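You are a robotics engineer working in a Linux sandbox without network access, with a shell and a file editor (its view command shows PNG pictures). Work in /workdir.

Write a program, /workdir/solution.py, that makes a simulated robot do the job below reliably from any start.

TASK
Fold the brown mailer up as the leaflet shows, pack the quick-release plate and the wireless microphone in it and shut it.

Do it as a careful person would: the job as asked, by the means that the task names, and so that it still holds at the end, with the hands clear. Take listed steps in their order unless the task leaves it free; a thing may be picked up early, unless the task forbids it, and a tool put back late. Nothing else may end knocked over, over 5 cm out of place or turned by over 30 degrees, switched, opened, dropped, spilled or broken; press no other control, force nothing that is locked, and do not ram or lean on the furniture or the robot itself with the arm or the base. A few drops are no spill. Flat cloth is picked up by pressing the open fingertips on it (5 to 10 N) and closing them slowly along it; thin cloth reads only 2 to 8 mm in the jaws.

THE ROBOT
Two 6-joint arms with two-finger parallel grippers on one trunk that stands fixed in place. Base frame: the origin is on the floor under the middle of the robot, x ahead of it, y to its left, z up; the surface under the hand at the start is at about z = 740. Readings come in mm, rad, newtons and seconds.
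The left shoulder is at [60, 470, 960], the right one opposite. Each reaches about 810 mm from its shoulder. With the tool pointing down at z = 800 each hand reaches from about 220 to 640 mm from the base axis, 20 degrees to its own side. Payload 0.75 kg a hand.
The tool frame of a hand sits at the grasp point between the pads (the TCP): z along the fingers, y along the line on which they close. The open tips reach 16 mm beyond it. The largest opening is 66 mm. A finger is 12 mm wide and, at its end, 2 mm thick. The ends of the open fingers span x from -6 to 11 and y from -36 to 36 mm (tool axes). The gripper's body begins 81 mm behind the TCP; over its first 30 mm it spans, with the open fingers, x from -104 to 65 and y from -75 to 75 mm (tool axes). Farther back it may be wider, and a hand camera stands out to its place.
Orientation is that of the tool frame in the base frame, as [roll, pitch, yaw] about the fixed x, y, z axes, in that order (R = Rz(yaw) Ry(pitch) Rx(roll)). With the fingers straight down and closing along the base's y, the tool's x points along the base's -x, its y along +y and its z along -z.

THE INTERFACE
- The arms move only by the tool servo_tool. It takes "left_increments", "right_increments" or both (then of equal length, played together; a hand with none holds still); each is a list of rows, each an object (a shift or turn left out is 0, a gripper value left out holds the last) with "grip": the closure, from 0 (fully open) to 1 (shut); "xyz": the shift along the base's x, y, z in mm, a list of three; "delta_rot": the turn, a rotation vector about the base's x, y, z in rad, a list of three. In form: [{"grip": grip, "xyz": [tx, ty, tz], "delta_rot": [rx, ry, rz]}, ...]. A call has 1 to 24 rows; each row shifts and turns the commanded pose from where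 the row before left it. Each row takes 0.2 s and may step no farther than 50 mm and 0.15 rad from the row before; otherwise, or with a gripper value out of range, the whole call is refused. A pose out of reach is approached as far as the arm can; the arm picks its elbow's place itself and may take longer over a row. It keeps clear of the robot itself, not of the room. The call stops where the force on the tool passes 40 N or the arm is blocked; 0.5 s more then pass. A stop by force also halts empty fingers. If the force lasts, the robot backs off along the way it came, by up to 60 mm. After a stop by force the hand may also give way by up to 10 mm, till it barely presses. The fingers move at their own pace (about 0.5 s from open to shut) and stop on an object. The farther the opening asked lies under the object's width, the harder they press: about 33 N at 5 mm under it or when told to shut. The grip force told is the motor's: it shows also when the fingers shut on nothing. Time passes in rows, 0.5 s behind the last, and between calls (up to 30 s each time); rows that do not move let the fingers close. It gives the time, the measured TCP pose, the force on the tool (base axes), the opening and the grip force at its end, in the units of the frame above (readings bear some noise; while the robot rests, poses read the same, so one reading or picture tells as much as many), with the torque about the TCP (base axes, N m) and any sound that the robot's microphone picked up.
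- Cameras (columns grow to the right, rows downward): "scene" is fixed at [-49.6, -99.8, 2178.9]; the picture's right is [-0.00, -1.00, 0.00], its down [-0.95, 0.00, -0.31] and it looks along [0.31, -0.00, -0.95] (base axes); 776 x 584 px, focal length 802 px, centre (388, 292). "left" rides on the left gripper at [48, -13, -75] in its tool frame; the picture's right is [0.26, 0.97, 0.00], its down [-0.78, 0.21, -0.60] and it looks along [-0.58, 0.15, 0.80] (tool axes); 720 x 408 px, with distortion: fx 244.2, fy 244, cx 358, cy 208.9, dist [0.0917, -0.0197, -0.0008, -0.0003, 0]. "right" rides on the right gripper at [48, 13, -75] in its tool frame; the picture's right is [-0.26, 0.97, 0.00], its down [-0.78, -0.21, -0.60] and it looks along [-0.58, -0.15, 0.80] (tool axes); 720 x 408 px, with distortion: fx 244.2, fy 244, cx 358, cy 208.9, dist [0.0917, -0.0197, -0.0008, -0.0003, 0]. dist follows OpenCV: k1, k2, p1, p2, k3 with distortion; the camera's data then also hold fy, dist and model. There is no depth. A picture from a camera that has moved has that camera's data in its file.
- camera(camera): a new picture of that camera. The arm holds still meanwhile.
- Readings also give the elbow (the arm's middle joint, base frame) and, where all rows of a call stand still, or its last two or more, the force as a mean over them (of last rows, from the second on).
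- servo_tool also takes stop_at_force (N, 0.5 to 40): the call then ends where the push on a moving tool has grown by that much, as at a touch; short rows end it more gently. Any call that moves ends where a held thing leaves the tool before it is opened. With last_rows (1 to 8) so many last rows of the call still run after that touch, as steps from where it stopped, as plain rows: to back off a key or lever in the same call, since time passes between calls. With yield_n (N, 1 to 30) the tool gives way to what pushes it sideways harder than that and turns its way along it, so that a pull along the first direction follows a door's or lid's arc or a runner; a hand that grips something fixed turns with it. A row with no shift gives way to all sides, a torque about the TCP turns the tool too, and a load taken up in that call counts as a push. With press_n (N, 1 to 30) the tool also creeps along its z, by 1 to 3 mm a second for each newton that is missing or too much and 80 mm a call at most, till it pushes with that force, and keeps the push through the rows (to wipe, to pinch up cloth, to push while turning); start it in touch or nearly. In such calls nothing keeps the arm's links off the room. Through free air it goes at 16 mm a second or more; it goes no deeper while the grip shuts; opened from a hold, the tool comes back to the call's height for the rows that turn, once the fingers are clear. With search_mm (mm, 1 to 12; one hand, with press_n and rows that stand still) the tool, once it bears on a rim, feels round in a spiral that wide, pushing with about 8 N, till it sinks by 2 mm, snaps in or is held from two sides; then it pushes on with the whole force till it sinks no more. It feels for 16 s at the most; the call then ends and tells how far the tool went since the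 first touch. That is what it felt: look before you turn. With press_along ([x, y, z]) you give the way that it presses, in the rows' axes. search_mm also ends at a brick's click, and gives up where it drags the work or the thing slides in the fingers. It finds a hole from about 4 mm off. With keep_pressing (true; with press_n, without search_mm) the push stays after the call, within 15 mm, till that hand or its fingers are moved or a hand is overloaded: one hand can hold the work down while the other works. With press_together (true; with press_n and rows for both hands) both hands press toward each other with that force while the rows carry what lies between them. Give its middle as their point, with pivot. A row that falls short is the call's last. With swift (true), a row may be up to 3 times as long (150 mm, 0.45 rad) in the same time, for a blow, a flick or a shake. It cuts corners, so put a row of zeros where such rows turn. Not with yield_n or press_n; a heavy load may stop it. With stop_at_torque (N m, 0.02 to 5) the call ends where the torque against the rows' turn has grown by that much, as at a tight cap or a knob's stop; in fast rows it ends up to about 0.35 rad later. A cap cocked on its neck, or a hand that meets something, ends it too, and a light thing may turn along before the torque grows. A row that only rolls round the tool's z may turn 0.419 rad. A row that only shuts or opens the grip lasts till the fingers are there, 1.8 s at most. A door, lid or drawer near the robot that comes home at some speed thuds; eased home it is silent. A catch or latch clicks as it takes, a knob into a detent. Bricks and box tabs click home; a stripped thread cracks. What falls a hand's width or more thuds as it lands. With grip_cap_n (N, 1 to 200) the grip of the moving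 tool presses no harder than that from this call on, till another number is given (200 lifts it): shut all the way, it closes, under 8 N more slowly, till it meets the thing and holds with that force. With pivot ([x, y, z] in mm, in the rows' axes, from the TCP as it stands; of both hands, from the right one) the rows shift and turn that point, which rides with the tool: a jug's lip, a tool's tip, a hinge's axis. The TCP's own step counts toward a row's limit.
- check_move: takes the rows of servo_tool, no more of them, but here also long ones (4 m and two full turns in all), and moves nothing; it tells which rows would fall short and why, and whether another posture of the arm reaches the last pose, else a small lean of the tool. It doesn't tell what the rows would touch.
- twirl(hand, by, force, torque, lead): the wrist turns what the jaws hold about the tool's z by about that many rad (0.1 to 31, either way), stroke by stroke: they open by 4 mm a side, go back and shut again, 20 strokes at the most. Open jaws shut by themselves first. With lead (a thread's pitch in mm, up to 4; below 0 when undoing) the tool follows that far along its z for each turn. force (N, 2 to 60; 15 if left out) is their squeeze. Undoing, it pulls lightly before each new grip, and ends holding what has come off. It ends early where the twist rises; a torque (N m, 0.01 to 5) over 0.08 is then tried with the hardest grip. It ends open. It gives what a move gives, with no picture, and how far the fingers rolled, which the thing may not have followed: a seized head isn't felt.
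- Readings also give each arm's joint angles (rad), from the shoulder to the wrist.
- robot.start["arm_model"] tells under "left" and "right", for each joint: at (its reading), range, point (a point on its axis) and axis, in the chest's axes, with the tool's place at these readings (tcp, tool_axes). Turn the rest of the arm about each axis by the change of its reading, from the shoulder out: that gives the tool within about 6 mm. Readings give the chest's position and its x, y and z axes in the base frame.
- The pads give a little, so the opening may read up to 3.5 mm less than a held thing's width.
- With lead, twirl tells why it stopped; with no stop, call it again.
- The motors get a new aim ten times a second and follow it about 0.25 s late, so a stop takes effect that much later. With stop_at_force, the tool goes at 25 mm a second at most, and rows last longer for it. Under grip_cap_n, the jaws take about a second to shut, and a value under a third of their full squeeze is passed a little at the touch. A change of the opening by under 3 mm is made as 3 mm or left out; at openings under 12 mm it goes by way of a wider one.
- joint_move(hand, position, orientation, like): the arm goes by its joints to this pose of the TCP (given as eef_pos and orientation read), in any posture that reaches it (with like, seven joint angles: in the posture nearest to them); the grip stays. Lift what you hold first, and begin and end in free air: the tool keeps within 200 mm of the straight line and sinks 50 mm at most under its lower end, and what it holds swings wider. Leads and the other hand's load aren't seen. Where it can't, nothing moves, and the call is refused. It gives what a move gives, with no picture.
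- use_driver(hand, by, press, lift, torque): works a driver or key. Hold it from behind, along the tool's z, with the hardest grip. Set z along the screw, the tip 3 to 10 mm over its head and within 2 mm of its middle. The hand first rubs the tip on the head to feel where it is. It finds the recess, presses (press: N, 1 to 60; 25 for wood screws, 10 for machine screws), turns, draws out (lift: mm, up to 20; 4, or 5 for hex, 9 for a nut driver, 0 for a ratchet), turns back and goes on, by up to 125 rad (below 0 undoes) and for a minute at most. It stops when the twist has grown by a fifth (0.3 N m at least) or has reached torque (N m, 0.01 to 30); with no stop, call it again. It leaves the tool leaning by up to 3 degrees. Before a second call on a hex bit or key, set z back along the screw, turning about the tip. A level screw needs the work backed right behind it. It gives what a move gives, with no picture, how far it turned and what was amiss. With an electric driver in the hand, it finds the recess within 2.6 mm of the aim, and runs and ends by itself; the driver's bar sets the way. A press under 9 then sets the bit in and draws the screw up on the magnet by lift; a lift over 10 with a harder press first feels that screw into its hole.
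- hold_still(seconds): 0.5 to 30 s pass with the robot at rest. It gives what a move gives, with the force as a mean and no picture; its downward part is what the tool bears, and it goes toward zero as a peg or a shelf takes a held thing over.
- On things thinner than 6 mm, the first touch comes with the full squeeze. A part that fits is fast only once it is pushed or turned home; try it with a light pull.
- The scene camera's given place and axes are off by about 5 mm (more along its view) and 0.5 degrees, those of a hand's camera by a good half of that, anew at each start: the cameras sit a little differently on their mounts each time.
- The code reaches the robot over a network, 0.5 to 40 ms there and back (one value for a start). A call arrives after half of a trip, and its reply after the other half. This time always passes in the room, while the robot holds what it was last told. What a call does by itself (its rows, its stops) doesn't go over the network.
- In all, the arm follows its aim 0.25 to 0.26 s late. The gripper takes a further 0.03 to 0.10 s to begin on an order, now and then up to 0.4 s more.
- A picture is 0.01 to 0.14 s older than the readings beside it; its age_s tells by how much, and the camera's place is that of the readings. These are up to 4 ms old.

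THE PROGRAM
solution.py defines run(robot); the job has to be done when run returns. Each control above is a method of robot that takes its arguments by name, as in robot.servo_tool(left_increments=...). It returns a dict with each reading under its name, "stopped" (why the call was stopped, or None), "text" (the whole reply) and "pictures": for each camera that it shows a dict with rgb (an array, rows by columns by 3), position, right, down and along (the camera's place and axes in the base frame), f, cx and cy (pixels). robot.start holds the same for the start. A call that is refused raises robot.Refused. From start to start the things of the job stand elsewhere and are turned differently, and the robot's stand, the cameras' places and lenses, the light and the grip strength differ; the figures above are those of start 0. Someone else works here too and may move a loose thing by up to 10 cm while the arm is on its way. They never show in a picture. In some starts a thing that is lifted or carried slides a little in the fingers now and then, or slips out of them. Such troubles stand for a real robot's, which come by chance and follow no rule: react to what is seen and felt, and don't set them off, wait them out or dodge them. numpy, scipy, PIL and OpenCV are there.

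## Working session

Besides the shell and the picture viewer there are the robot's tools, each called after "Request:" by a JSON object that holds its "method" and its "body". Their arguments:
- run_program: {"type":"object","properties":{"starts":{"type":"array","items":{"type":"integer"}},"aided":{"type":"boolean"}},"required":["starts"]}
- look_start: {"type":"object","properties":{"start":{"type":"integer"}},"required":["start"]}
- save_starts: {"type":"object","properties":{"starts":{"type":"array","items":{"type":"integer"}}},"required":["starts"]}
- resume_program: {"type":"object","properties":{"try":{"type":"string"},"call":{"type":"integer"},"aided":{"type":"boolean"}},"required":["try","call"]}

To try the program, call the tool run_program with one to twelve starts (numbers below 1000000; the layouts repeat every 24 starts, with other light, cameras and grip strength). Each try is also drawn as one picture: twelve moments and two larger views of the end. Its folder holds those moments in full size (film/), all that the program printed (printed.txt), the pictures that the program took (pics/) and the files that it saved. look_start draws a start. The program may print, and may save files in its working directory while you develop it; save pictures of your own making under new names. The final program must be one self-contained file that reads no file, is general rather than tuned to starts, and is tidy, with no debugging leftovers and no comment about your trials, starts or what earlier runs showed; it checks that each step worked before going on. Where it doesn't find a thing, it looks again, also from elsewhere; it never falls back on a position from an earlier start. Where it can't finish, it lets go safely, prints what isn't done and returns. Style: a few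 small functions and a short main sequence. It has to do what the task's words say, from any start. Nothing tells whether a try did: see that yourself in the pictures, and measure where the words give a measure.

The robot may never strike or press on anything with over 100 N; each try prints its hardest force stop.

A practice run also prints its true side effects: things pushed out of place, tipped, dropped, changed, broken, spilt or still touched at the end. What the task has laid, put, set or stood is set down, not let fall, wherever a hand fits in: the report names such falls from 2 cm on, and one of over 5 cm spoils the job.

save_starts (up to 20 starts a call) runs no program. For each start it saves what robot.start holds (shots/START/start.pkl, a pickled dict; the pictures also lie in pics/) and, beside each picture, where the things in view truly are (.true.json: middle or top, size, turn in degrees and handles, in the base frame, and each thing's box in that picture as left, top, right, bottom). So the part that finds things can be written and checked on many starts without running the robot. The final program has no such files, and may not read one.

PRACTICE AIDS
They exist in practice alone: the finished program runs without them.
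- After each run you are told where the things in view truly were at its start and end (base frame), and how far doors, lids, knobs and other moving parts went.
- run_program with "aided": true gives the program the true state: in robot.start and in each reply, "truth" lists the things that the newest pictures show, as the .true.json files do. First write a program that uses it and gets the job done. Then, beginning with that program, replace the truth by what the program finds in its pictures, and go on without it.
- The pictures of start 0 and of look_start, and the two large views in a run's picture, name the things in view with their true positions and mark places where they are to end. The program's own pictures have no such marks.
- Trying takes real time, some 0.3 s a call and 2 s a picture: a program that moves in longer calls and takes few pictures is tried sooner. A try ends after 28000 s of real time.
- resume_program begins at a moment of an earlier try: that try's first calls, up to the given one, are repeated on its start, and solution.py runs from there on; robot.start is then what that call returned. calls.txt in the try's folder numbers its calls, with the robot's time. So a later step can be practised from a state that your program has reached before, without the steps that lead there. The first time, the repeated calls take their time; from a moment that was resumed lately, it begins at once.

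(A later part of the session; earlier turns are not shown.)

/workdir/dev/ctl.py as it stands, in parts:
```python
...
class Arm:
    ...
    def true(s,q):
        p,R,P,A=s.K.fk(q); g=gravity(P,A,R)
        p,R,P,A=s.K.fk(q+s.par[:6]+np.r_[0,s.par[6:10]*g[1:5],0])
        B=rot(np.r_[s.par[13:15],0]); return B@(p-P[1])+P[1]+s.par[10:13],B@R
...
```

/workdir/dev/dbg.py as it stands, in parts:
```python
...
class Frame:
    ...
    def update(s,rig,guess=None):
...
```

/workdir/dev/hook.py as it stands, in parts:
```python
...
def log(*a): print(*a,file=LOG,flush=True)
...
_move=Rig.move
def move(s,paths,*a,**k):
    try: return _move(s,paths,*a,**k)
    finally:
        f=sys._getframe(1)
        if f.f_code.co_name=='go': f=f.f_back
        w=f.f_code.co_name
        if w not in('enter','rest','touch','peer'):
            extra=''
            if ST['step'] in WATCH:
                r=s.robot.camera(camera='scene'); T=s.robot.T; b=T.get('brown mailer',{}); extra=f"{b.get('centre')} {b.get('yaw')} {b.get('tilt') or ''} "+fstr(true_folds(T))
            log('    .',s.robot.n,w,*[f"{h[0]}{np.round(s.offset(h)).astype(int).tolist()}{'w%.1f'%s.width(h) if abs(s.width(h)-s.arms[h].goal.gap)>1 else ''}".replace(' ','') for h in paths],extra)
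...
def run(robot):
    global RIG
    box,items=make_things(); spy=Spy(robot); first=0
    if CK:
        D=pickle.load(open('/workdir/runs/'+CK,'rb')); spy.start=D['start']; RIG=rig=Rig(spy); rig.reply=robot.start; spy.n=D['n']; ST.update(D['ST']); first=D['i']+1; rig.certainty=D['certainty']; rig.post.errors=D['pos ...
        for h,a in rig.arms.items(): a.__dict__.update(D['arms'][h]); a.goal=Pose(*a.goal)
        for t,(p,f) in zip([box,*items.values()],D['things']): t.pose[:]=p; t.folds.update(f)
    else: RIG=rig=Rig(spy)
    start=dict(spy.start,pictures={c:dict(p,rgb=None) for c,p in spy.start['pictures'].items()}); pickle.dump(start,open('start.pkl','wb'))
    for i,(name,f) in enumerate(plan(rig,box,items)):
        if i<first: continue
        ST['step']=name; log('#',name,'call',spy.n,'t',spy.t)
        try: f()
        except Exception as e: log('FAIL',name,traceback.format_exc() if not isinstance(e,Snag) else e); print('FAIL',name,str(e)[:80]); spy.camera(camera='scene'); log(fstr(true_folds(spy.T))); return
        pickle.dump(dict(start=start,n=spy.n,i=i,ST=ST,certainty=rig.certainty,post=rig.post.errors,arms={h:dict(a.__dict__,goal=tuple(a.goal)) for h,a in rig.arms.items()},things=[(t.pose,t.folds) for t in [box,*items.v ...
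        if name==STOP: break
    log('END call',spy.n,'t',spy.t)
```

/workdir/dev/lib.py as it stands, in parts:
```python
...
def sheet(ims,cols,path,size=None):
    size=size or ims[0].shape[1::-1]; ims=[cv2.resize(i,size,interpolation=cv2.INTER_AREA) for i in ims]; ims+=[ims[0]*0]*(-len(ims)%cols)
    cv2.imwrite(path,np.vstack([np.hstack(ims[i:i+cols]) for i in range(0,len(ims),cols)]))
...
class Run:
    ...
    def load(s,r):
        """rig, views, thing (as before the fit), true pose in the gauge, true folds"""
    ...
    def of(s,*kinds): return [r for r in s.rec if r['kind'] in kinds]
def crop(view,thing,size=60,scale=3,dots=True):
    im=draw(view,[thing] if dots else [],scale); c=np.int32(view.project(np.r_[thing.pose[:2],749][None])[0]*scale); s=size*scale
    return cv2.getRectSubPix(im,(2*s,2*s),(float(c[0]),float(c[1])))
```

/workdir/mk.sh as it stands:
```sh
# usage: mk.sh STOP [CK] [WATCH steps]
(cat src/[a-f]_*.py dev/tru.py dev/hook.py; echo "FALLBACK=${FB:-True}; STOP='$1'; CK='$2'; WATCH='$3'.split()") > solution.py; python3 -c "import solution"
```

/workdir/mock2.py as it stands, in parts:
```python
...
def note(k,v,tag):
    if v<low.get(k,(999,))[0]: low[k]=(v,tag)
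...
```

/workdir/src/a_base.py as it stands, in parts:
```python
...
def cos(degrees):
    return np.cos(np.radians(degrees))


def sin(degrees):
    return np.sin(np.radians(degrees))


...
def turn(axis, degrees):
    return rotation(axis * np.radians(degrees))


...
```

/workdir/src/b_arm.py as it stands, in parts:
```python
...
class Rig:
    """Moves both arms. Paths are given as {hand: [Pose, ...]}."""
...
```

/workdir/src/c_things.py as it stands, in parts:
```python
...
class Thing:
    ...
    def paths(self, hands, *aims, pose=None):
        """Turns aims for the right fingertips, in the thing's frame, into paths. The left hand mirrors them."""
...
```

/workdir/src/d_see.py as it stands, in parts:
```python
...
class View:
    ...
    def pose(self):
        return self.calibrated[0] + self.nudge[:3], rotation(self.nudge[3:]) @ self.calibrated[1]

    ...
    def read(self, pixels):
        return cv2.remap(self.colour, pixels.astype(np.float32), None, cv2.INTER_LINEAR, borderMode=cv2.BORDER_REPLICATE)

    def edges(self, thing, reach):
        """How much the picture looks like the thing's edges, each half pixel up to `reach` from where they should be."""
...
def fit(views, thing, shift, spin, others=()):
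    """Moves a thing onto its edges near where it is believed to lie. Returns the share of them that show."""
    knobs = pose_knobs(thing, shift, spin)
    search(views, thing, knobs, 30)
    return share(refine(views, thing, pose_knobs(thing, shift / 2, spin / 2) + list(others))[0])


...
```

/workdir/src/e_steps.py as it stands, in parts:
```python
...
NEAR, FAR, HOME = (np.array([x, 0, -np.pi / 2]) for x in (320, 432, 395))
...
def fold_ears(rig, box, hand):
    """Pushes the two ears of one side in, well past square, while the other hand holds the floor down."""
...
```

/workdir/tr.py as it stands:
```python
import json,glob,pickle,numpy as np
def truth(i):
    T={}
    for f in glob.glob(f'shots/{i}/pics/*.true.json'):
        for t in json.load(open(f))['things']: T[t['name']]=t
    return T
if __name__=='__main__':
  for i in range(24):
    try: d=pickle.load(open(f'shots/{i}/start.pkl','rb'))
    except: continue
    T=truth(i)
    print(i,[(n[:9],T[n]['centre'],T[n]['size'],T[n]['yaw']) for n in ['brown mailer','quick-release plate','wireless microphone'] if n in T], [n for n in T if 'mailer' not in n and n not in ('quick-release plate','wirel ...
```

```bash
cd /workdir; for s in 57 61; do echo "=== $s"; cat runs/068_start$s/log.txt | cut -c1-190; done; echo === 68;  grep -v '^    \.' runs/068_start68/log.txt | cut -c1-190
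```

```text
=== 57
# survey call 0 t 0
  cal 11 / 13 gauge [8.0 -1.9 -0.2] 3s
  locate quick 0.52 at [484.0, 354.0, 748.0] err [1.8 -0.1 0.7]
  locate micro 0.44 at [557.0, -251.0, 749.0] err [1.7 -0.0 -0.0]
# parkL call 28 t 25.4
  peer 0.49 at [484.0, 354.0, 748.0] err [0.9 2.3 0.4]
    . 37 take l[-2,1,-2] 
    . 38 take l[-3,1,-4]w49.3 
    . 39 park l[-1,0,-3]w49.3 
    . 40 park l[-1,0,-2]w49.3 
    . 41 park l[-1,1,-2]w49.3 
    . 42 park l[-2,2,-1] 
# parkR call 43 t 56.7
  peer 0.19 at [523.0, -261.0, 749.0] err [40.0 9.1 1.0]
   item from truth
    . 52 take r[-2,5,1] 
    . 53 take r[-2,2,-1] 
    . 54 park r[-1,0,-2] 
    . 55 park r[-2,0,-1] 
    . 56 park r[-1,0,-1] 
    . 57 park r[1,-1,-2] 
# near call 58 t 78.3
   touch -1.7(-1.7) -0.8(-0.8)
    . 65 drag l[-1,0,-1] r[3,0,0] 
  look 0.65 0.6s at (319 -5 -85.4)  err [0.9 0.1 0.1] lt1
   touch -1.8(-0.1) -1.4(-0.6)
    . 83 drag l[-1,-1,0] r[2,0,0] 
  look 0.70 0.7s at (314 -0 -89.1)  err [1.3 0.6 0.1] 
# calib call 95 t 135.1
  cal 21 / 21 gauge [8.4 -1.4 -0.1] 4s
# pryB call 146 t 183.9
   touch -1.2(+0.5) -1.8(-0.4)
    . 152 pry l[1,7,1] r[2,-5,1] 
    . 153 pry l[-1,1,-4] r[-1,-2,-3] 
    . 154 pry l[0,-1,-2] r[1,1,1] 
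  look 0.57 3.5s at (314 18 -88.3)  err [-0.1 -0.2 -0.2] lbe21 li0(4) rbe28
# back call 166 t 216.2
    . 170 roll_wall l[1,0,1] r[0,1,-1] 
    . 171 roll_wall l[0,0,-1] r[1,4,8]w2.4 
    . 173 roll_wall l[1,1,-3] r[0,-2,-3]w1.9 
    . 174 roll_wall l[0,1,-5] r[-2,-1,-5]w1.9 
    . 175 roll_wall l[0,-1,-2] r[-2,0,-2] 
  look 0.34 4.4s at (252 -4 -60.3)  err [1.9 -1.1 -0.3] F1 B61 L0(6) lbe15(3) lw-15(2) li-0(6) rfe1 rbe18 ro1 rt1 ri1
# far call 187 t 261.6
FAIL far left hand out of reach, approached as far as the arm can
F1 B61 lbe15 lw-15 rfe1 rbe18 ro1 rt1 ri1
=== 61
# survey call 0 t 0
  cal 11 / 13 gauge [10.3 -2.4 -0.2] 3s
  locate quick 0.52 at [507.0, 217.0, 748.0] err [1.1 1.1 0.3]
  locate micro 0.37 at [451.0, -298.0, 749.0] err [2.5 -0.3 0.4]
# parkL call 28 t 24.9
  peer 0.47 at [507.0, 217.0, 748.0] err [0.8 1.5 -0.0]
    . 37 take l[-2,2,-3] 
    . 38 take l[-2,2,-3]w49.4 
    . 39 park l[-2,1,-2]w49.4 
    . 40 park l[-3,1,-3]w49.4 
    . 41 park l[0,1,-2]w49.4 
    . 42 park l[1,1,0] 
# parkR call 43 t 58.3
  peer 0.30 at [451.0, -298.0, 749.0] err [-0.4 0.1 0.2]
    . 52 take r[-2,1,-4] 
    . 53 take r[-2,2,-3]w44.8 
    . 54 park r[-1,1,-3]w44.8 
    . 55 park r[-2,-1,-1]w44.8 
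    . 56 park r[1,0,-1]w44.8 
    . 57 park r[-1,-1,-2] 
# near call 58 t 78.3
   touch -2.4(-2.4) 1.2(+1.2)
    . 66 drag l[0,-1,-1] r[2,0,1] 
  look 0.76 0.6s at (311 2 -91.0)  err [0.4 1.0 -0.0] lt1 li-0(5)
# calib call 78 t 107.9
  cal 20 / 21 gauge [9.4 -3.2 -0.1] 4s
# pryB call 129 t 157.3
   touch -2.6(-0.2) -1.4(-2.6)
    . 136 pry l[2,6,0] r[0,-7,1] 
    . 137 pry l[-2,1,-3] r[-1,0,-4] 
    . 138 pry l[-1,-1,0] r[-1,3,2] 
  look 0.66 3.2s at (313 -14 -91.3)  err [-0.1 -0.3 -0.0] L-0(5) lbe30 lt1 li-0(5) rbe23
# back call 150 t 190.3
    . 154 roll_wall l[-1,-1,0] r[1,0,1] 
    . 155 roll_wall l[0,-1,3]w3.2 r[0,0,-1] 
    . 157 roll_wall l[0,-1,-2]w1.9 r[-2,-1,-3] 
    . 158 roll_wall l[-4,1,-6]w1.9 r[-2,-1,-4] 
    . 159 roll_wall l[0,0,0] r[1,0,1] 
  look 0.42 6.3s at (268 -5 -114.9)  err [1.2 -0.6 0.1] B62 L1(6) lfe1 lbe16 lo1 lt1 li1 rbe14 rw-14(-8)
# far call 171 t 235.5
FAIL far right hand out of reach, approached as far as the arm can
B62 lfe1 lbe16 lo1 lt1 li1 rfe1 rbe14
=== 68
# survey call 0 t 0
  cal 10 / 13 gauge [-0.4 2.4 -0.0] 3s
  locate quick 0.46 at [310.0, 246.0, 748.0] err [2.6 0.8 -0.7]
  locate micro 0.24 at [484.0, -358.0, 749.0] err [-1.6 1.0 3.6]
# parkL call 28 t 25.2
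  peer 0.32 at [310.0, 246.0, 748.0] err [0.5 -1.8 0.0]
# parkR call 43 t 61.2
  peer 0.15 at [484.0, -358.0, 749.0] err [-0.1 0.8 3.2]
# near call 58 t 82.7
   touch -3.6(-3.6) -5.3(-5.3)
  look 0.72 0.6s at (406 81 -170.9)  err [1.2 -0.3 -0.2] T1
   touch -3.8(-0.2) -4.8(+0.5)
  look 0.71 0.6s at (362 70 -139.4)  err [0.8 -0.5 -0.1] T1
   touch -4.0(-0.2) -4.4(+0.4)
  look 0.73 0.6s at (322 6 -96.0)  err [1.0 0.2 -0.1] 
   touch -3.3(+0.7) -4.8(-0.4)
  look 0.73 0.6s at (323 0 -91.0)  err [1.5 -0.1 -0.1] rt1
# calib call 134 t 202.5
  cal 20 / 21 gauge [3.1 2.4 -0.1] 4s
# pryB call 185 t 252.2
   touch 0.7(+4.0) -0.8(+4.0)
  look 0.69 2.2s at (326 -1 -91.4)  err [-0.0 0.2 -0.2] lbe41 rbe44 rt1
# back call 205 t 284.5
  look 0.55 4.2s at (326 -1 -91.5)  err [0.6 -0.4 -0.0] B64 L-0(-4) rbe1 rt1
# far call 226 t 329.7
   touch 1.1(+0.4) 1.0(+1.8)
  look 0.58 0.6s at (421 -0 -90.3)  err [0.3 -0.7 0.0] F1 L-0(-5) rbe2
   touch 1.1(+0.0) 0.5(-0.5)
  look 0.60 0.8s at (426 -1 -89.2)  err [0.2 -0.8 -0.1] F1 L-0(-5) rbe2 rw0(-4)
# pryF call 263 t 388.5
   touch 1.2(+0.1) 0.7(+0.2)
  look 0.52 3.6s at (427 -0 -89.5)  err [0.2 -0.3 -0.1] L-0(-5) lfe47(52) rfe41 rbe2
# front call 283 t 418.1
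  look 0.56 5.2s at (397 -0 -89.1)  err [-0.0 -0.4 -0.1] F67 L-0(-7) T0(4) lfe2 rbe2
# earsR call 304 t 463.6
  look 0.54 4.3s at (397 -0 -88.9)  err [0.4 -0.3 -0.3] F66 T0(4) lfe2 lbe1 rfe87 rbe82
# earsL call 330 t 517.6
  look 0.54 3.5s at (398 2 -89.3)  err [0.5 -0.4 -0.0] F65 T0(4) lfe87 lbe85 rfe87 rbe82
# inner call 356 t 570.5
   touch 0.7(-0.5) 0.2(-0.6)
  look 0.47 4.2s at (396 1 -89.1)  err [1.1 -0.9 -0.2] F65 T0(5) lfe86 lbe85 lt1 li22(26) rfe87 rbe82 rt1 ri21
# sides call 376 t 600.8
  look 0.47 0.8s at (397 -6 -89.8)  err [1.4 0.0 0.0] F85 B84 L-1 T0(4) lfe90 lbe90 lo90 lt74(80) li105(97) rfe90 rbe90 ro90 rt77 ri102
# packL call 422 t 722.3
  peer 0.43 at [395.0, 427.0, 748.0] err [0.5 -0.8 0.3]
# packR call 437 t 746.6
  peer 0.26 at [396.0, -434.0, 749.0] err [2.2 0.7 0.4]
# tuck call 452 t 770.6
  look 0.47 2.2s at (393 15 -84.1)  err [-0.2 0.4 0.1] B84 L-2 lfe90 lbe90 lo90 lt74(80) li105(98) rfe90 rbe90 ro90 rt77 ri102
# wings call 470 t 802.4
  look 0.47 2.9s at (387 18 -88.8)  err [-1.0 0.7 0.1] F84 B84 L1 lfe90 lbe90 lw44 lo90 lt74(80) li105(97) rfe90 rbe90 rw41 ro90 rt77 ri102(99)
# lower call 489 t 839.8
  look 0.42 2.8s at (370 53 -104.7)  err [-0.9 0.1 -0.0] F84 B85 L1 lfe90 lbe90 lw73(85) lo90 lt74(80) li105(97) rfe90 rbe90 rw53(76) ro90 rt77 ri102
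# shut call 512 t 882.5
   ! 518 stopped in row 15 (right hand): the force on the tool passed its limit click, click
FAIL shut stopped in row 15 (right hand): the force on the tool passed its limit at 40 N (the readings are from after the stop); the commanded pose is now the measured one
F87 B91 L12 T4 lbe90 lw73 rfe90 rbe90 rw51 ro90 rt81 ri99
```

```bash
cd /workdir; for s in 48 53 62 68; do echo "=== $s"; awk '/^# sides/,/^# packL/' runs/068_start$s/log.txt | cut -c1-150; done; for s in 48 53 62 68; do echo "== $s";  grep ' pry ' runs/068_start$s/log.txt | paste - - - ; done
```

```text
=== 48
# sides call 320 t 502.1
    . 323 hold_floor l[-2,0,2] 
    . 326 raise_side r[-1,-5,-2] 
    . 328 raise_side r[-1,1,-2] 
    . 329 free_floor l[-1,-1,2] 
    . 333 clamp_ears l[-2,0,2] 
    . 334 clamp_ears l[-2,-1,-2]w6.5 
    . 335 lock_side r[0,5,5] 
    . 336 lock_side r[-10,14,-4] 
    . 337 lock_side r[-1,2,-2] 
    . 338 lock_side r[2,3,0]w8.8 
    . 339 lock_side r[1,3,4]w9.2 
    . 340 lock_side r[0,3,0]w8.2 
    . 341 free_ears l[0,2,-2] 
    . 345 raise_side l[-1,3,-1] 
    . 347 raise_side l[-1,-2,-1] 
    . 348 lock_side l[-1,-4,4] 
    . 349 lock_side l[-9,-14,-1] 
    . 350 lock_side l[-1,-2,-1] 
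    . 351 lock_side l[1,-2,1]w8.8 
    . 352 lock_side l[1,-2,8]w9.2 
   ! 353  click, click
    . 353 lock_side l[0,-1,3]w8.2 
    . 354 roll_sides l[2,0,1] r[1,-2,-1] 
  look 0.46 1.0s at (390 -8 -88.6)  err [0.5 -0.3 -0.4] F86 B86 L-1 lfe90 lbe90 lo90 lt78 li101(96) rfe90 rbe90 ro90 rt77 ri102
# packL call 366 t 622.8
=== 53
# sides call 338 t 526.8
    . 341 hold_floor l[-2,1,2] 
    . 344 raise_side r[-1,-6,-2] 
    . 346 raise_side r[-1,2,-1] 
    . 347 free_floor l[0,-2,1] 
    . 351 clamp_ears l[-2,-1,2] 
    . 352 clamp_ears l[-2,-1,-3] 
    . 353 lock_side r[-1,5,4] 
    . 354 lock_side r[-9,13,-2] 
    . 355 lock_side r[0,3,1] 
    . 356 lock_side r[3,4,5]w8.6 
   ! 357  click, click
    . 357 lock_side r[-2,3,1]w9.6 
    . 358 lock_side r[-3,3,-3]w8.4 
    . 359 free_ears l[-1,1,-3] 
    . 363 raise_side l[-1,1,0] 
    . 365 raise_side l[-1,-2,-1] 
    . 366 lock_side l[-2,-4,5] 
    . 367 lock_side l[-10,-14,-3] 
    . 368 lock_side l[-1,-2,0] 
    . 369 lock_side l[3,-2,3]w8.6 
   ! 370  click, click
    . 370 lock_side l[3,-1,9]w8.9 
    . 371 lock_side l[2,-1,5]w8.6 
    . 372 roll_sides l[1,-1,2] r[1,0,-1] 
  look 0.45 1.0s at (399 -9 -90.9)  err [0.7 0.2 -0.1] F89 B89 L-1 lfe90 lbe90 lo90 lt80 li100 rfe90 rbe90 ro90 rt80 ri99(89)
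# packL call 384 t 629.6
=== 62
# sides call 378 t 585.5
    . 381 hold_floor l[-1,0,2] 
    . 384 raise_side r[1,-6,-2] 
    . 386 raise_side r[-1,2,-1] 
    . 387 free_floor l[1,0,0] 
    . 391 clamp_ears l[0,0,2] 
    . 392 clamp_ears l[-1,0,-3]w6.3 
    . 393 lock_side r[-1,5,5] 
    . 394 lock_side r[-9,14,-2] 
    . 395 lock_side r[-1,3,1] 
    . 396 lock_side r[2,2,4]w8.7 
   ! 397  click, click
    . 397 lock_side r[3,2,11]w8.9 
    . 398 lock_side r[2,2,7]w8.6 
    . 399 free_ears l[-1,1,-3] 
    . 403 raise_side l[1,5,-1] 
    . 405 raise_side l[-1,-2,-2] 
    . 406 lock_side l[-1,-5,4] 
    . 407 lock_side l[-9,-13,-4] 
    . 408 lock_side l[-1,-2,-1]w31.9 
    . 409 lock_side l[3,-1,3]w8.6 
   ! 410  click, click
    . 410 lock_side l[-1,-1,-1]w9.5 
    . 411 lock_side l[-3,0,-5]w8.4 
    . 412 roll_sides l[1,0,-1] r[3,0,1] 
  look 0.50 0.9s at (394 -3 -90.2)  err [0.0 -0.4 -0.2] F89 B89 L-1 lfe90(82) lbe90 lo90 lt80 li99(106) rfe90 rbe90 ro90 rt80 ri99(87)
# packL call 424 t 686.7
=== 68
# sides call 376 t 600.8
    . 379 hold_floor l[0,3,2] 
    . 382 raise_side r[0,-4,-3] 
    . 384 raise_side r[-2,1,-2] 
    . 385 free_floor l[-1,-1,1] 
    . 389 clamp_ears l[-2,-2,2] 
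    . 390 clamp_ears l[-2,-1,-2]w6.6 
    . 391 lock_side r[-1,5,5] 
    . 392 lock_side r[-10,14,-4] 
    . 393 lock_side r[-2,2,-2] 
    . 394 lock_side r[1,2,1]w8.9 
    . 395 lock_side r[0,2,5]w9.2 
    . 396 lock_side r[-1,2,0]w8.2 
    . 397 free_ears l[-1,3,-5] 
    . 401 raise_side l[1,4,-1] 
    . 403 raise_side l[-2,-2,0] 
    . 404 lock_side l[0,-4,4] 
    . 405 lock_side l[-9,-14,-3] 
    . 406 lock_side l[-1,-2,1] 
    . 407 lock_side l[2,-2,3]w8.9 
    . 408 lock_side l[1,-1,5]w9.2 
    . 409 lock_side l[0,-1,1]w8.2 
    . 410 roll_sides l[1,0,2] r[1,0,1] 
  look 0.47 0.8s at (397 -6 -89.8)  err [1.4 0.0 0.0] F85 B84 L-1 T0(4) lfe90 lbe90 lo90 lt74(80) li105(97) rfe90 rbe90 ro90 rt77 ri102
# packL call 422 t 722.3
== 48
    . 153 pry l[2,5,1] r[1,-6,0] 	    . 154 pry l[0,4,-3] r[-1,-2,-3] 	    . 155 pry l[0,-2,0] r[0,0,0] 
    . 213 pry l[1,4,1] r[1,-6,1] 	    . 214 pry l[1,3,-2] r[-1,-2,-2] 	    . 215 pry l[-1,-1,-1] r[0,0,0] 
    . 306 pry l[2,6,1] r[1,-6,1] 	    . 307 pry l[3,5,4] r[4,-5,5] 	    . 308 pry l[1,-1,-1] r[1,0,0] 
== 53
    . 153 pry l[2,5,1] r[2,-5,0] 	    . 154 pry l[-1,3,-3] r[0,-3,-2] 	    . 155 pry l[1,0,1] r[0,0,-1] 
    . 231 pry l[1,6,0] r[1,-6,1] 	    . 232 pry l[-1,3,-2] r[0,-2,-1] 	    . 233 pry l[1,0,-1] r[0,1,-1] 
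    . 324 pry l[1,7,0] r[0,-5,0] 	    . 325 pry l[3,4,5] r[3,-5,4] 	    . 326 pry l[1,-1,0] r[-1,1,-2] 
== 62
    . 211 pry l[2,7,2] r[2,-5,1] 	    . 212 pry l[-1,2,-3] r[-1,-3,-3] 	    . 213 pry l[-1,0,-1] r[0,1,1] 
    . 271 pry l[1,7,1] r[2,-5,0] 	    . 272 pry l[-1,2,-1] r[0,-2,-2] 	    . 273 pry l[0,-1,-1] r[1,0,-1] 
    . 364 pry l[1,7,0] r[1,-6,1] 	    . 365 pry l[4,6,4] r[3,-5,5] 	    . 366 pry l[0,0,-1] r[0,0,0] 
== 68
    . 191 pry l[2,5,0] r[2,-6,2] 	    . 192 pry l[0,5,-4] r[0,-2,-2] 	    . 193 pry l[-1,-1,0] r[-1,1,1] 
    . 269 pry l[-1,5,1] r[2,-6,1] 	    . 270 pry l[1,2,-1] r[0,-2,-3] 	    . 271 pry l[-2,-3,-2] r[0,2,1] 
    . 362 pry l[0,6,1] r[1,-6,0] 	    . 363 pry l[4,5,4] r[3,-5,5] 	    . 364 pry l[0,-1,-1] r[1,3,0] 
```

```bash
cd /workdir
cat > t17.py <<'E'
exec(open('dev/lib.py').read())
ims=[]
for s in (48,53,57,61,62,68):
    R=Run('068_start%d'%s)
    for r in R.of('peer'):
        if 'micro' not in r['name'] or r['step']!='parkR': continue
        rig,V,th,p,F=R.load(r); sh=fit(V,th,8,.1)
        ims+=[crop(v,th,55,2,dots=k!=1) for k,v in enumerate(V)]
sheet(ims,6,'v/a.png',(210,210))
E
python3 t17.py
```

```text
(no output)
```

View /workdir/v/a.png

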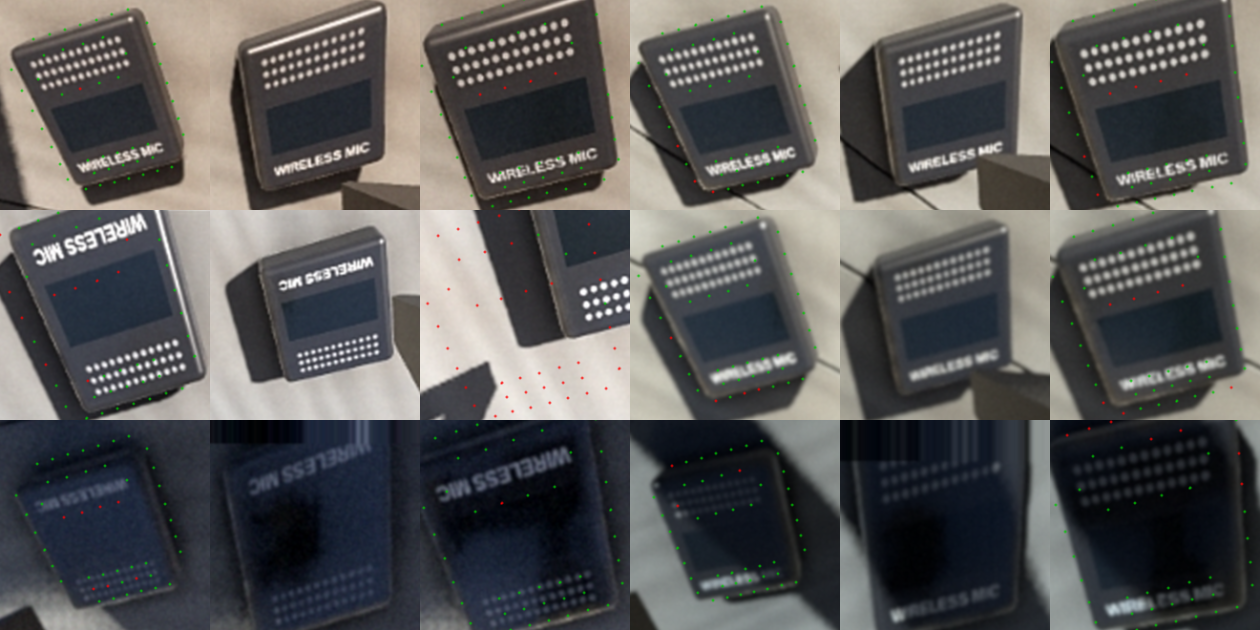

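```bash
cd /workdir; cat > t18.py <<'E'
exec(open('dev/lib.py').read())
R=Run('068_start62')
for r in R.rec:
    for k,t in r['T'].items():
        if 'leaf' in k: print(r['step'],t.get('centre'),t.get('yaw'),end='; ')
print()
def green(v,th,reach):
    s=v.edges(th,reach).strength
    return np.sum(s.max(1)>.08)/(len(s)+3) if len(s) else 0
for s in (48,53,57,61,62,68):
    R=Run('068_start%d'%s)
    for r in R.of('peer'):
        rig,V,th,p,F=R.load(r); sh=fit(V,th,8,.1); good=[round(green(v,th,3),2) for v in V]; bad=[]
        p0=th.pose.copy()
        for d in (8,15,30):
            b=[]
            for a in range(0,360,45): th.pose[:]=p0+[d*cos(a),d*sin(a),0]; b.append(green(V[2],th,3))
            bad.append(round(max(b),2))
        print(s,r['step'],'%.2f'%sh,good,bad)
E
python3 t18.py
```

```text
survey [601.0, -459.0, 873.0] -85.0; survey [601.0, -459.0, 873.0] -85.0; survey [601.0, -459.0, 873.0] -85.0; parkL [601.0, -459.0, 873.0] -85.0; parkR [601.0, -459.0, 873.0] -85.0; near [601.0, -459.0, 873.0] -85.0; near [601.0, -459.0, 873.0] -85.0; near [601.0, -459.0, 873.0] -85.0; near [601.0, -459.0, 873.0] -85.0; near [601.0, -459.0, 873.0] -85.0; calib [601.0, -459.0, 873.0] -85.0; pryB [601.0, -459.0, 873.0] -85.0; far [601.0, -459.0, 873.0] -85.0; pryF [601.0, -459.0, 873.0] -85.0; front [601.0, -459.0, 873.0] -85.0; earsR [610.0, -456.0, 873.0] -88.0; earsL [610.0, -456.0, 873.0] -88.0; inner [610.0, -456.0, 873.0] -88.0; sides [610.0, -456.0, 873.0] -88.0; packL [610.0, -456.0, 873.0] -88.0; packR [610.0, -456.0, 873.0] -88.0; tuck [610.0, -456.0, 873.0] -88.0; wings [610.0, -456.0, 873.0] -88.0; lower [610.0, -456.0, 873.0] -88.0; shut [610.0, -456.0, 873.0] -88.0; 
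48 parkL 0.47 [np.float64(0.93), np.float64(0.88), np.float64(0.93)] [np.float64(0.7), np.float64(0.69), np.float64(0.62)]
48 parkR 0.27 [np.float64(0.94), np.float64(0.88), np.float64(0.86)] [np.float64(0.63), np.float64(0.47), np.float64(0.35)]
48 packL 0.43 [np.float64(0.93), np.float64(0.9), np.float64(0.93)] [np.float64(0.68), np.float64(0.51), np.float64(0.36)]
48 packR 0.20 [np.float64(0.81), np.float64(0.84), np.float64(0.88)] [np.float64(0.8), np.float64(0.6), np.float64(0.43)]
53 parkL 0.45 [np.float64(0.9), np.float64(0.92), np.float64(0.93)] [np.float64(0.49), np.float64(0.4), np.float64(0.41)]
53 parkR 0.32 [np.float64(0.9), np.float64(0.92), np.float64(0.82)] [np.float64(0.73), np.float64(0.55), np.float64(0.35)]
53 packL 0.46 [np.float64(0.93), np.float64(0.9), np.float64(0.93)] [np.float64(0.59), np.float64(0.54), np.float64(0.32)]
53 packR 0.30 [np.float64(0.88), np.float64(0.92), np.float64(0.94)] [np.float64(0.67), np.float64(0.53), np.float64(0.39)]
57 parkL 0.49 [np.float64(0.91), np.float64(0.92), np.float64(0.93)] [np.float64(0.7), np.float64(0.58), np.float64(0.34)]
57 parkR 0.19 [np.float64(0.79), np.float64(0.87), np.float64(0.08)] [np.float64(0.16), np.float64(0.22), np.float64(0.49)]
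61 parkL 0.47 [np.float64(0.91), np.float64(0.9), np.float64(0.93)] [np.float64(0.7), np.float64(0.84), np.float64(0.59)]
61 parkR 0.30 [np.float64(0.92), np.float64(0.79), np.float64(0.86)] [np.float64(0.78), np.float64(0.54), np.float64(0.33)]
62 parkL 0.42 [np.float64(0.9), np.float64(0.93), np.float64(0.93)] [np.float64(0.62), np.float64(0.53), np.float64(0.4)]
62 parkR 0.30 [np.float64(0.82), np.float64(0.87), np.float64(0.94)] [np.float64(0.75), np.float64(0.65), np.float64(0.68)]
62 packL 0.49 [np.float64(0.93), np.float64(0.89), np.float64(0.92)] [np.float64(0.61), np.float64(0.55), np.float64(0.44)]
62 packR 0.26 [np.float64(0.91), np.float64(0.92), np.float64(0.84)] [np.float64(0.63), np.float64(0.47), np.float64(0.27)]
68 parkL 0.32 [np.float64(0.89), np.float64(0.93), np.float64(0.82)] [np.float64(0.67), np.float64(0.67), np.float64(0.36)]
68 parkR 0.15 [np.float64(0.94), np.float64(0.86), np.float64(0.9)] [np.float64(0.73), np.float64(0.5), np.float64(0.38)]
68 packL 0.43 [np.float64(0.93), np.float64(0.9), np.float64(0.93)] [np.float64(0.67), np.float64(0.48), np.float64(0.5)]
68 packR 0.26 [np.float64(0.9), np.float64(0.86), np.float64(0.82)] [np.float64(0.65), np.float64(0.46), np.float64(0.35)]
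```

```bash
cd /workdir; cat mock2.py; cat dev/shape.py; python3 -c "
import json,glob
for i in (14,1,7,21):
    T=json.load(open(glob.glob('shots/%d/pics/*scene.true.json'%i)[0]))
    T=T if isinstance(T,list) else T.get('things',T)
    print([t for t in T if 'leaf' in t['name']])
"
```

```text
"""kinematic dry run: python3 mock2.py [layout]"""
import pickle,sys,glob,time
exec(''.join(open(f).read() for f in sorted(glob.glob('/workdir/src/[a-f]_*.py'))))
sys.path.insert(0,'dev'); import shape
from tr import truth
np.set_printoptions(suppress=True,precision=1,linewidth=170)
N=int(sys.argv[1]) if len(sys.argv)>1 else 13; low={}; WORK=[]
class Mock:
    class Refused(Exception): pass
    def __init__(s): s.start=pickle.load(open(f'shots/{N}/start.pkl','rb')); s.t=0; s.n=0; s.pics=0
    def reply(s):
        r=dict(stopped=None,text='',time=s.t,heard='click'); s.n+=1
        for h,a in rig.arms.items():
            p,R=a.forward(a.q)[:2]; r.update({h+'_eef_pos':p,h+'_orientation':Rotation.from_matrix(R).as_euler('xyz'),h+'_joint angles':np.insert(a.q,2,0),h+'_ft_force':NONE,h+'_finger_force':0,h+'_width':max(a.goal.gap,3)})
        return r
    def joint_move(s,hand,position,orientation,like):
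        a=rig.arms[hand]; s.t+=1.5
        for t in np.linspace(0,1,14): check({hand:(blend(a.q,np.delete(like,2),t),a.goal.gap)},False)
        return s.reply()
    def servo_tool(s,**k):
        n=max(len(v) for m,v in k.items() if 'incr' in m); s.t+=.5+.2*n
        for i in range(n): check({h:Q[h].pop(0) for h in HANDS if h+'_increments' in k},True)
        return s.reply()
Q={h:[] for h in HANDS}; _cmd=Arm.command
def command(a,pose):
    r=_cmd(a,pose); h=[k for k in HANDS if rig.arms[k] is a][0]; Q[h].append((a.q,pose.gap)); e=np.linalg.norm(a.tool_pose(a.q)[0]-pose.place)
    if e>1: note('IK'+h[0],-e,'')
    if pose.place[2]<960 and abs(pose.place[1])<230 and (np.any(pose.push) or pose.gap<1): WORK.append(a.q)
    return r
Arm.command=command
def note(k,v,tag):
    if v<low.get(k,(999,))[0]: low[k]=(v,tag)
def grid(n):
    o=np.array(box.panels[n].outline,float); e=np.concatenate([np.linspace(a,b,5) for a,b in zip(o,np.roll(o,1,0))]); c=o.mean(0); e=np.concatenate([c+(e-c)*k for k in(1,.5)]); return np.c_[e,0*e[:,0]]
def check(now,servo):
    S={h:now.get(h,(a.q,a.goal.gap)) for h,a in rig.arms.items()}; P={h:rig.arms[h].forward(S[h][0])[:2] for h in HANDS}; G={h:1-S[h][1]/66 for h in HANDS}
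    C={h:shape.cloud(h,G[h])@P[h][1].T+P[h][0] for h in HANDS}
    if np.linalg.norm(P['left'][0]-P['right'][0])<330:
        d,i,n,h=min((*shape.who(h,G[h],*P[h],C[o][::2]),h) for h,o in(HANDS,HANDS[::-1])); note('hands',d,f'{h[0]}.{n}/{shape.NAMES[2*i//125]}')
    ax,org=box.frames(); names=list(box.panels)
    for h in now:
        c=C[h]; q=S[h][0]; k=h[0]; note('plat'+k,np.maximum(c[:,0]-176,c[:,2]-838).min(),''); note('low'+k,c[1000:,2].min()-740,'')
        lim=rig.arms[h].limits; j=np.minimum(q-lim[:,0],lim[:,1]-q); note('lim'+k,j.min()*100,f'J{j.argmin()+1}'); note('elb'+k,q[2]*35,'')
        if servo: note('J5'+k,abs(q[4])*60,'')
        foot=np.interp(c[:,1],[-249,-130,-45],[505,600,645]); d=np.maximum.reduce([(foot+(c[:,2]-740)/1.37-c[:,0])*.8,c[:,1]+45,c[:,2]-1005]); note('leaf'+k,d.min(),shape.NAMES[d.argmin()//125])
        for n in names:
            if n in WATCH or not servo:
                i=names.index(n); X_=GR[n]@ax[i].T+org[i]
                if X_[:,2].max()>760 and np.linalg.norm(X_.mean(0)-P[h][0])<330: d,_,w=shape.who(h,G[h],*P[h],X_,body=servo and WATCH[n]); note(k+':'+n+('' if servo else '(swing)'),d+5,w)
class V:
    def __init__(s,rig,c): rig.robot.pics+=1
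View=V; T=truth(N); box,items=make_things(); GR={n:grid(n) for n in box.panels}; WATCH={}
def places(*a): return [(*T['brown mailer']['centre'][:2],np.radians(T['brown mailer']['yaw']))]
def locate(v,t,*a):
    n=t.name[4:].replace('micro','wireless micro'); t.pose[:]=(*T[n]['centre'][:2],np.radians(T[n]['yaw'])); return 1
calibrate=lambda *a: [None]*20
def track(*a): return 1
search=lambda *a: 0
refine=lambda *a: (np.ones(100),0)
Rig.touch=lambda s,p: s.move(p)
rig=Rig(Mock())
if __name__=='__main__':
    only=sys.argv[2:] 
    for name,f in plan(rig,box,items):
        ups=['back','lid','tuck','left wing','right wing','front']
        WATCH={n:False for n in ups if name in('far','pryF','front','inner','packL','packR')}|{n:True for n in ups if name in('earsR','earsL','sides','tuck','wings')}
        if name=='front': WATCH.pop('front')
        if name.startswith('ears') or name=='sides': WATCH.update({n:False for n in ups[1:5]})
        f(); w=' '.join(f"{k}({t})={v-5*(':' in k):.0f}".replace('()','') for k,(v,t) in low.items() if v<15); low.clear()
        if w: print(name,w)
        if only and name==only[0]: break
    print('time',round(rig.robot.t),'calls',rig.robot.n,'pics',rig.robot.pics); np.save('v/work.npy',WORK)
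import numpy as np
def boxes(h,g):
    o=33*(1-g); s=-13 if h=='left' else 13; B=[]
    for k in(-1,1):
        for a,b,x0,x1,y in((0,10,-3,11,5),(10,25,-8,14,11),(25,45,-13,18,19),(45,90,-22,23,26)): B.append((x0,x1,min(k*o,k*(o+y)),max(k*o,k*(o+y)),a,b))
    B+=[(-22,22,-75,75,90,122),(22,66,s-15,s+15,91,115),(-40,30,-35,35,120,165),(-65,-40,-20,20,130,150),(-110,-62,-25,25,112,165),(-35,35,-35,35,165,230)]
    B=np.array(B,float); return np.c_[B[:,0],B[:,2],16-B[:,5]],np.c_[B[:,1],B[:,3],16-B[:,4]]
def cloud(h,g):
    lo,hi=boxes(h,g); t=np.stack(np.meshgrid(*[np.linspace(0,1,5)]*3),-1).reshape(-1,3)
    return (lo[:,None]+t*(hi-lo)[:,None]).reshape(-1,3)
def dist(h,g,p,R,P,body=False):
    lo,hi=boxes(h,g)
    if body: lo,hi=lo[8:],hi[8:]
    pass; Q=((P-p)@R)[:,None]; d=np.maximum(lo-Q,Q-hi)
    return (np.linalg.norm(np.maximum(d,0),axis=2)+np.minimum(d.max(2),0)).min()
NAMES='a0 a1 a2 a3 b0 b1 b2 b3 rail cam body neck dummy wrist'.split()
def who(h,g,p,R,P,body=False):
    lo,hi=boxes(h,g); Q=((P-p)@R)[:,None]; d=np.maximum(lo-Q,Q-hi); D=np.linalg.norm(np.maximum(d,0),axis=2)+np.minimum(d.max(2),0)
    if body: D[:,:8]=999
    i,j=np.unravel_index(D.argmin(),D.shape); return D[i,j],i,NAMES[j]
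[]
[{'name': 'leaflet', 'centre': [635.0, -442.0, 873.0], 'size': [420.0, 193.0, 265.0], 'yaw': -87.0, 'tilt': 0, 'foot_top_z': [740.0, 1005.0], 'box': [461, 52, 759, 241]}]
[]
[{'name': 'leaflet', 'centre': [678.0, -387.0, 873.0], 'size': [420.0, 193.0, 265.0], 'yaw': -104.0, 'tilt': 0, 'foot_top_z': [740.0, 1005.0], 'box': [439, 27, 754, 273]}]
```

```bash
cd /workdir; python3 - <<'E'
import json,glob,numpy as np
out={}
for i in range(24):
    for f in glob.glob('shots/%d/pics/*.true.json'%i):
        T=json.load(open(f)); T=T if isinstance(T,list) else T.get('things',T)
        for t in T:
            if 'leaf' in t['name']: out[i]=t['centre'][:2]+[t['yaw']]
print(out); json.dump(out,open('dev/leaf.json','w'))
E
python3 - <<'E'
s=open('/workdir/mock2.py').read()
old=s[s.index("        foot=np.interp"):s.index("        for n in names:")]
new="""        for li,(lx,ly,lyaw) in LEAF.items():
            uv=(c[:,:2]-[lx,ly])@turn(Z,lyaw)[:2,:2]; d=np.maximum.reduce([(-96+(c[:,2]-740)/1.37-uv[:,1])*.8,np.abs(uv[:,0])-210,c[:,2]-1005]); note('leaf'+k,d.min(),f"{li}.{shape.NAMES[d.argmin()//125]}@{c[d.argmin()].round()}")
"""
s=s.replace(old,new).replace("class Mock:","import json; LEAF=json.load(open('dev/leaf.json'))\nclass Mock:").replace("refine=lambda","fit=lambda *a: 1\nrefine=lambda")
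open('/workdir/mock2.py','w').write(s)
E
time python3 mock2.py 14
```

```text
{1: [635.0, -442.0, -87.0], 19: [764.0, -386.0, -89.0], 21: [678.0, -387.0, -104.0]}
back lowl=6 lowr=6
far l:lid(rail)=-5 l:left wing(dummy)=-21 r:lid(rail)=-5 r:right wing(dummy)=-21
front lowl=6 lowr=6
earsR r:right wing(rail)=-1
earsL l:left wing(rail)=-1
shut liml(J2)=10
time 672 calls 357 pics 126
real	0m20.563s
user	0m20.015s
sys	0m0.704s
```

```bash
cd /workdir; python3 - <<'E'
import json,glob,pickle
L=json.load(open('dev/leaf.json'))
for f in glob.glob('runs/06[6-8]_start*/rec.pkl'):
    s=int(f.split('start')[1].split('/')[0])
    for r in pickle.load(open(f,'rb')):
        t=r['T'].get('leaflet')
        if t: L.setdefault(str(s%24),t['centre'][:2]+[t['yaw']]); break
print(L); json.dump(L,open('dev/leaf.json','w'))
E
sed -i 's/if v<15)/if v<(40 if "leaf" in k else 15))/' mock2.py; python3 mock2.py 14
```

```text
{'1': [635.0, -442.0, -87.0], '19': [764.0, -386.0, -89.0], '21': [678.0, -387.0, -104.0], '14': [601.0, -459.0, -85.0], '0': [728.0, -425.0, -100.0], '9': [770.0, -340.0, -101.0], '20': [707.0, -413.0, -88.0], '13': [742.0, -335.0, -100.0], '5': [778.0, -287.0, -88.0], '6': [747.0, -301.0, -81.0]}
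survey leafr(14.b0@[ 618. -286.  969.])=31
back lowl=6 lowr=6 leafr(14.rail@[ 478. -232.  781.])=29
far l:lid(rail)=-5 l:left wing(dummy)=-21 r:lid(rail)=-5 r:right wing(dummy)=-21
front lowl=6 lowr=6 leafr(14.rail@[ 471. -230.  777.])=33
earsR leafr(14.rail@[ 537. -259.  808.])=0 r:right wing(rail)=-1
earsL l:left wing(rail)=-1
sides leafr(14.dummy@[ 503. -312.  816.])=35
wings leafr(14.rail@[ 535. -223.  862.])=31
lower leafr(14.rail@[ 551. -231.  872.])=24
shut liml(J2)=10
time 672 calls 357 pics 126
```

```bash
cd /workdir; cat > t19.py <<'E'
import sys; sys.argv=['x','14']; __name__='m'
exec(open('mock2.py').read())
box.pose[:]=HOME; box.folds.update(front=67,back=63)
_m=Rig.move
def mv(s,p,*a,**k):
    for poses in zip(*p.values()):
        _m(s,{h:[q] for h,q in zip(p,poses)},*a,**k)
        if 'right' in p: print(sys._getframe(1).f_lineno, ' '.join(f"{k}({t})={v:.0f}" for k,(v,t) in low.items() if k in('leafr','r:right wing','r:lid','r:back','platr')))
        low.clear()
Rig.move=mv
WATCH={'right wing':False,'lid':False,'back':True}
fold_ears(rig,box,'right')
E
python3 t19.py | awk '{print NR": "$0}' | cut -c1-170 | sed -n '1,5p;15,24p;30,42p'
```

```text
1: 291 platr()=27 leafr(14.rail@[ 354. -272.  847.])=170 r:back(rail)=214 r:lid(b0)=188 r:right wing(b0)=165
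2: 954 platr()=29 leafr(14.rail@[ 359. -252.  817.])=146 r:back(rail)=186 r:lid(rail)=192 r:right wing(rail)=171
3: 954 platr()=34 leafr(14.rail@[ 364. -226.  806.])=134 r:back(rail)=162 r:lid(rail)=168 r:right wing(rail)=154
4: 955 platr()=45 leafr(14.rail@[ 389. -227.  816.])=121 r:back(rail)=150 r:lid(rail)=155 r:right wing(rail)=133
5: 955 platr()=69 leafr(14.rail@[ 404. -224.  822.])=112 r:back(rail)=140 r:lid(rail)=146 r:right wing(rail)=119
15: 956 platr()=119 leafr(14.rail@[ 445. -181.  823.])=80 r:back(rail)=85 r:lid(rail)=86 r:right wing(rail)=65
16: 956 platr()=114 leafr(14.rail@[ 440. -193.  816.])=77 r:back(rail)=97 r:lid(rail)=100 r:right wing(rail)=74
17: 956 platr()=108 leafr(14.rail@[ 435. -208.  818.])=84 r:back(rail)=112 r:lid(rail)=116 r:right wing(rail)=86
18: 956 platr()=93 leafr(14.rail@[ 427. -221.  823.])=93 r:back(rail)=127 r:lid(b2)=130 r:right wing(rail)=99
19: 954 platr()=106 leafr(14.b0@[ 446. -202.  800.])=63 r:back(rail)=149 r:lid(b0)=115 r:right wing(b1)=88
20: 954 platr()=180 leafr(14.rail@[ 540. -278.  810.])=0 r:back(cam)=125 r:lid(a1)=93 r:right wing(cam)=63
21: 954 platr()=212 leafr(14.rail@[ 538. -259.  806.])=-2 r:back(cam)=92 r:lid(a2)=60 r:right wing(cam)=28
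22: 955 platr()=188 leafr(14.rail@[ 527. -245.  813.])=10 r:back(cam)=96 r:lid(a1)=60 r:right wing(cam)=31
23: 955 platr()=175 leafr(14.rail@[ 506. -239.  819.])=30 r:back(cam)=108 r:lid(b0)=61 r:right wing(b3)=46
24: 955 platr()=163 leafr(14.rail@[ 493. -234.  825.])=44 r:back(cam)=113 r:lid(b0)=59 r:right wing(b2)=48
30: 955 platr()=160 leafr(14.dummy@[ 416. -212.  764.])=67 r:back(rail)=47 r:lid(b3)=26 r:right wing(rail)=8
31: 956 platr()=152 leafr(14.rail@[ 469. -184.  838.])=75 r:back(rail)=55 r:lid(b3)=33 r:right wing(rail)=16
32: 956 platr()=142 leafr(14.rail@[ 463. -191.  830.])=69 r:back(rail)=71 r:lid(b2)=47 r:right wing(rail)=30
33: 956 platr()=140 leafr(14.rail@[ 464. -196.  820.])=64 r:back(rail)=92 r:lid(b2)=57 r:right wing(rail)=47
34: 956 platr()=143 leafr(14.rail@[ 467. -211.  819.])=59 r:back(rail)=102 r:lid(b2)=63 r:right wing(rail)=56
35: 956 platr()=148 leafr(14.rail@[ 472. -226.  820.])=56 r:back(cam)=109 r:lid(b1)=67 r:right wing(b2)=60
36: 956 platr()=156 leafr(14.rail@[ 488. -252.  828.])=51 r:back(cam)=118 r:lid(b0)=71 r:right wing(b2)=61
37: 958 platr()=170 leafr(14.rail@[ 494. -267.  825.])=45 r:back(cam)=133 r:lid(b0)=88 r:right wing(b2)=71
38: 958 platr()=181 leafr(14.b0@[ 500. -229.  817.])=33 r:back(cam)=148 r:lid(a0)=96 r:right wing(b2)=72
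39: 295 platr()=130 leafr(14.b0@[ 473. -224.  845.])=70 r:back(cam)=217 r:lid(a0)=136 r:right wing(b0)=86
40: 295 platr()=130 leafr(14.b0@[ 425. -219.  928.])=157 r:back(rail)=284 r:lid(b0)=172 r:right wing(b0)=138
```

```bash
cd /workdir; python3 - <<'E'
s=open('dev/hook.py').read()
s=s.replace("""def move(s,paths,*a,**k):
    try: return _move(s,paths,*a,**k)
    finally:
        f=sys._getframe(1)
""","""def move(s,paths,*a,depth=1,**k):
    if ST['step'] in WATCH and 'split' in WATCH and depth==1 and sys._getframe(1).f_code.co_name not in('enter','rest','touch','peer'):
        for poses in zip(*paths.values()): move(s,{h:[p] for h,p in zip(paths,poses)},*a,depth=2,**k)
        return
    try: return _move(s,paths,*a,**k)
    finally:
        f=sys._getframe(depth)
""")
s=s.replace("""        D=pickle.load(open('/workdir/runs/'+CK,'rb'));""","""        def gap(c):
            n=pickle.load(open('/workdir/runs/'+c,'rb'))['n']; L=[l.split() for l in open('/workdir/runs/'+c.split('/')[0]+'/log.txt') if l[0] in '#E']
            return min(abs(float(l[-1])-robot.start['time']) for l in L if int(l[-3])==n)
        ck=min(CK.split(','),key=gap); log('from',ck,gap(ck)); D=pickle.load(open('/workdir/runs/'+ck,'rb'));""")
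s=s.replace("if name==STOP: break","if name in STOP.split(): break")
open('dev/hook.py','w').write(s)
E
sh mk.sh "pryB" 068_start57/calib.pkl,068_start61/calib.pkl "pryB split"; sed -n '144,148p' runs/068_start57/calls.txt | cut -c1-150
```

```text
144 190.0 s joint_move
145 191.6 s servo_tool
146 193.3 s servo_tool
147 194.6 s servo_tool
148 196.2 s servo_tool
```

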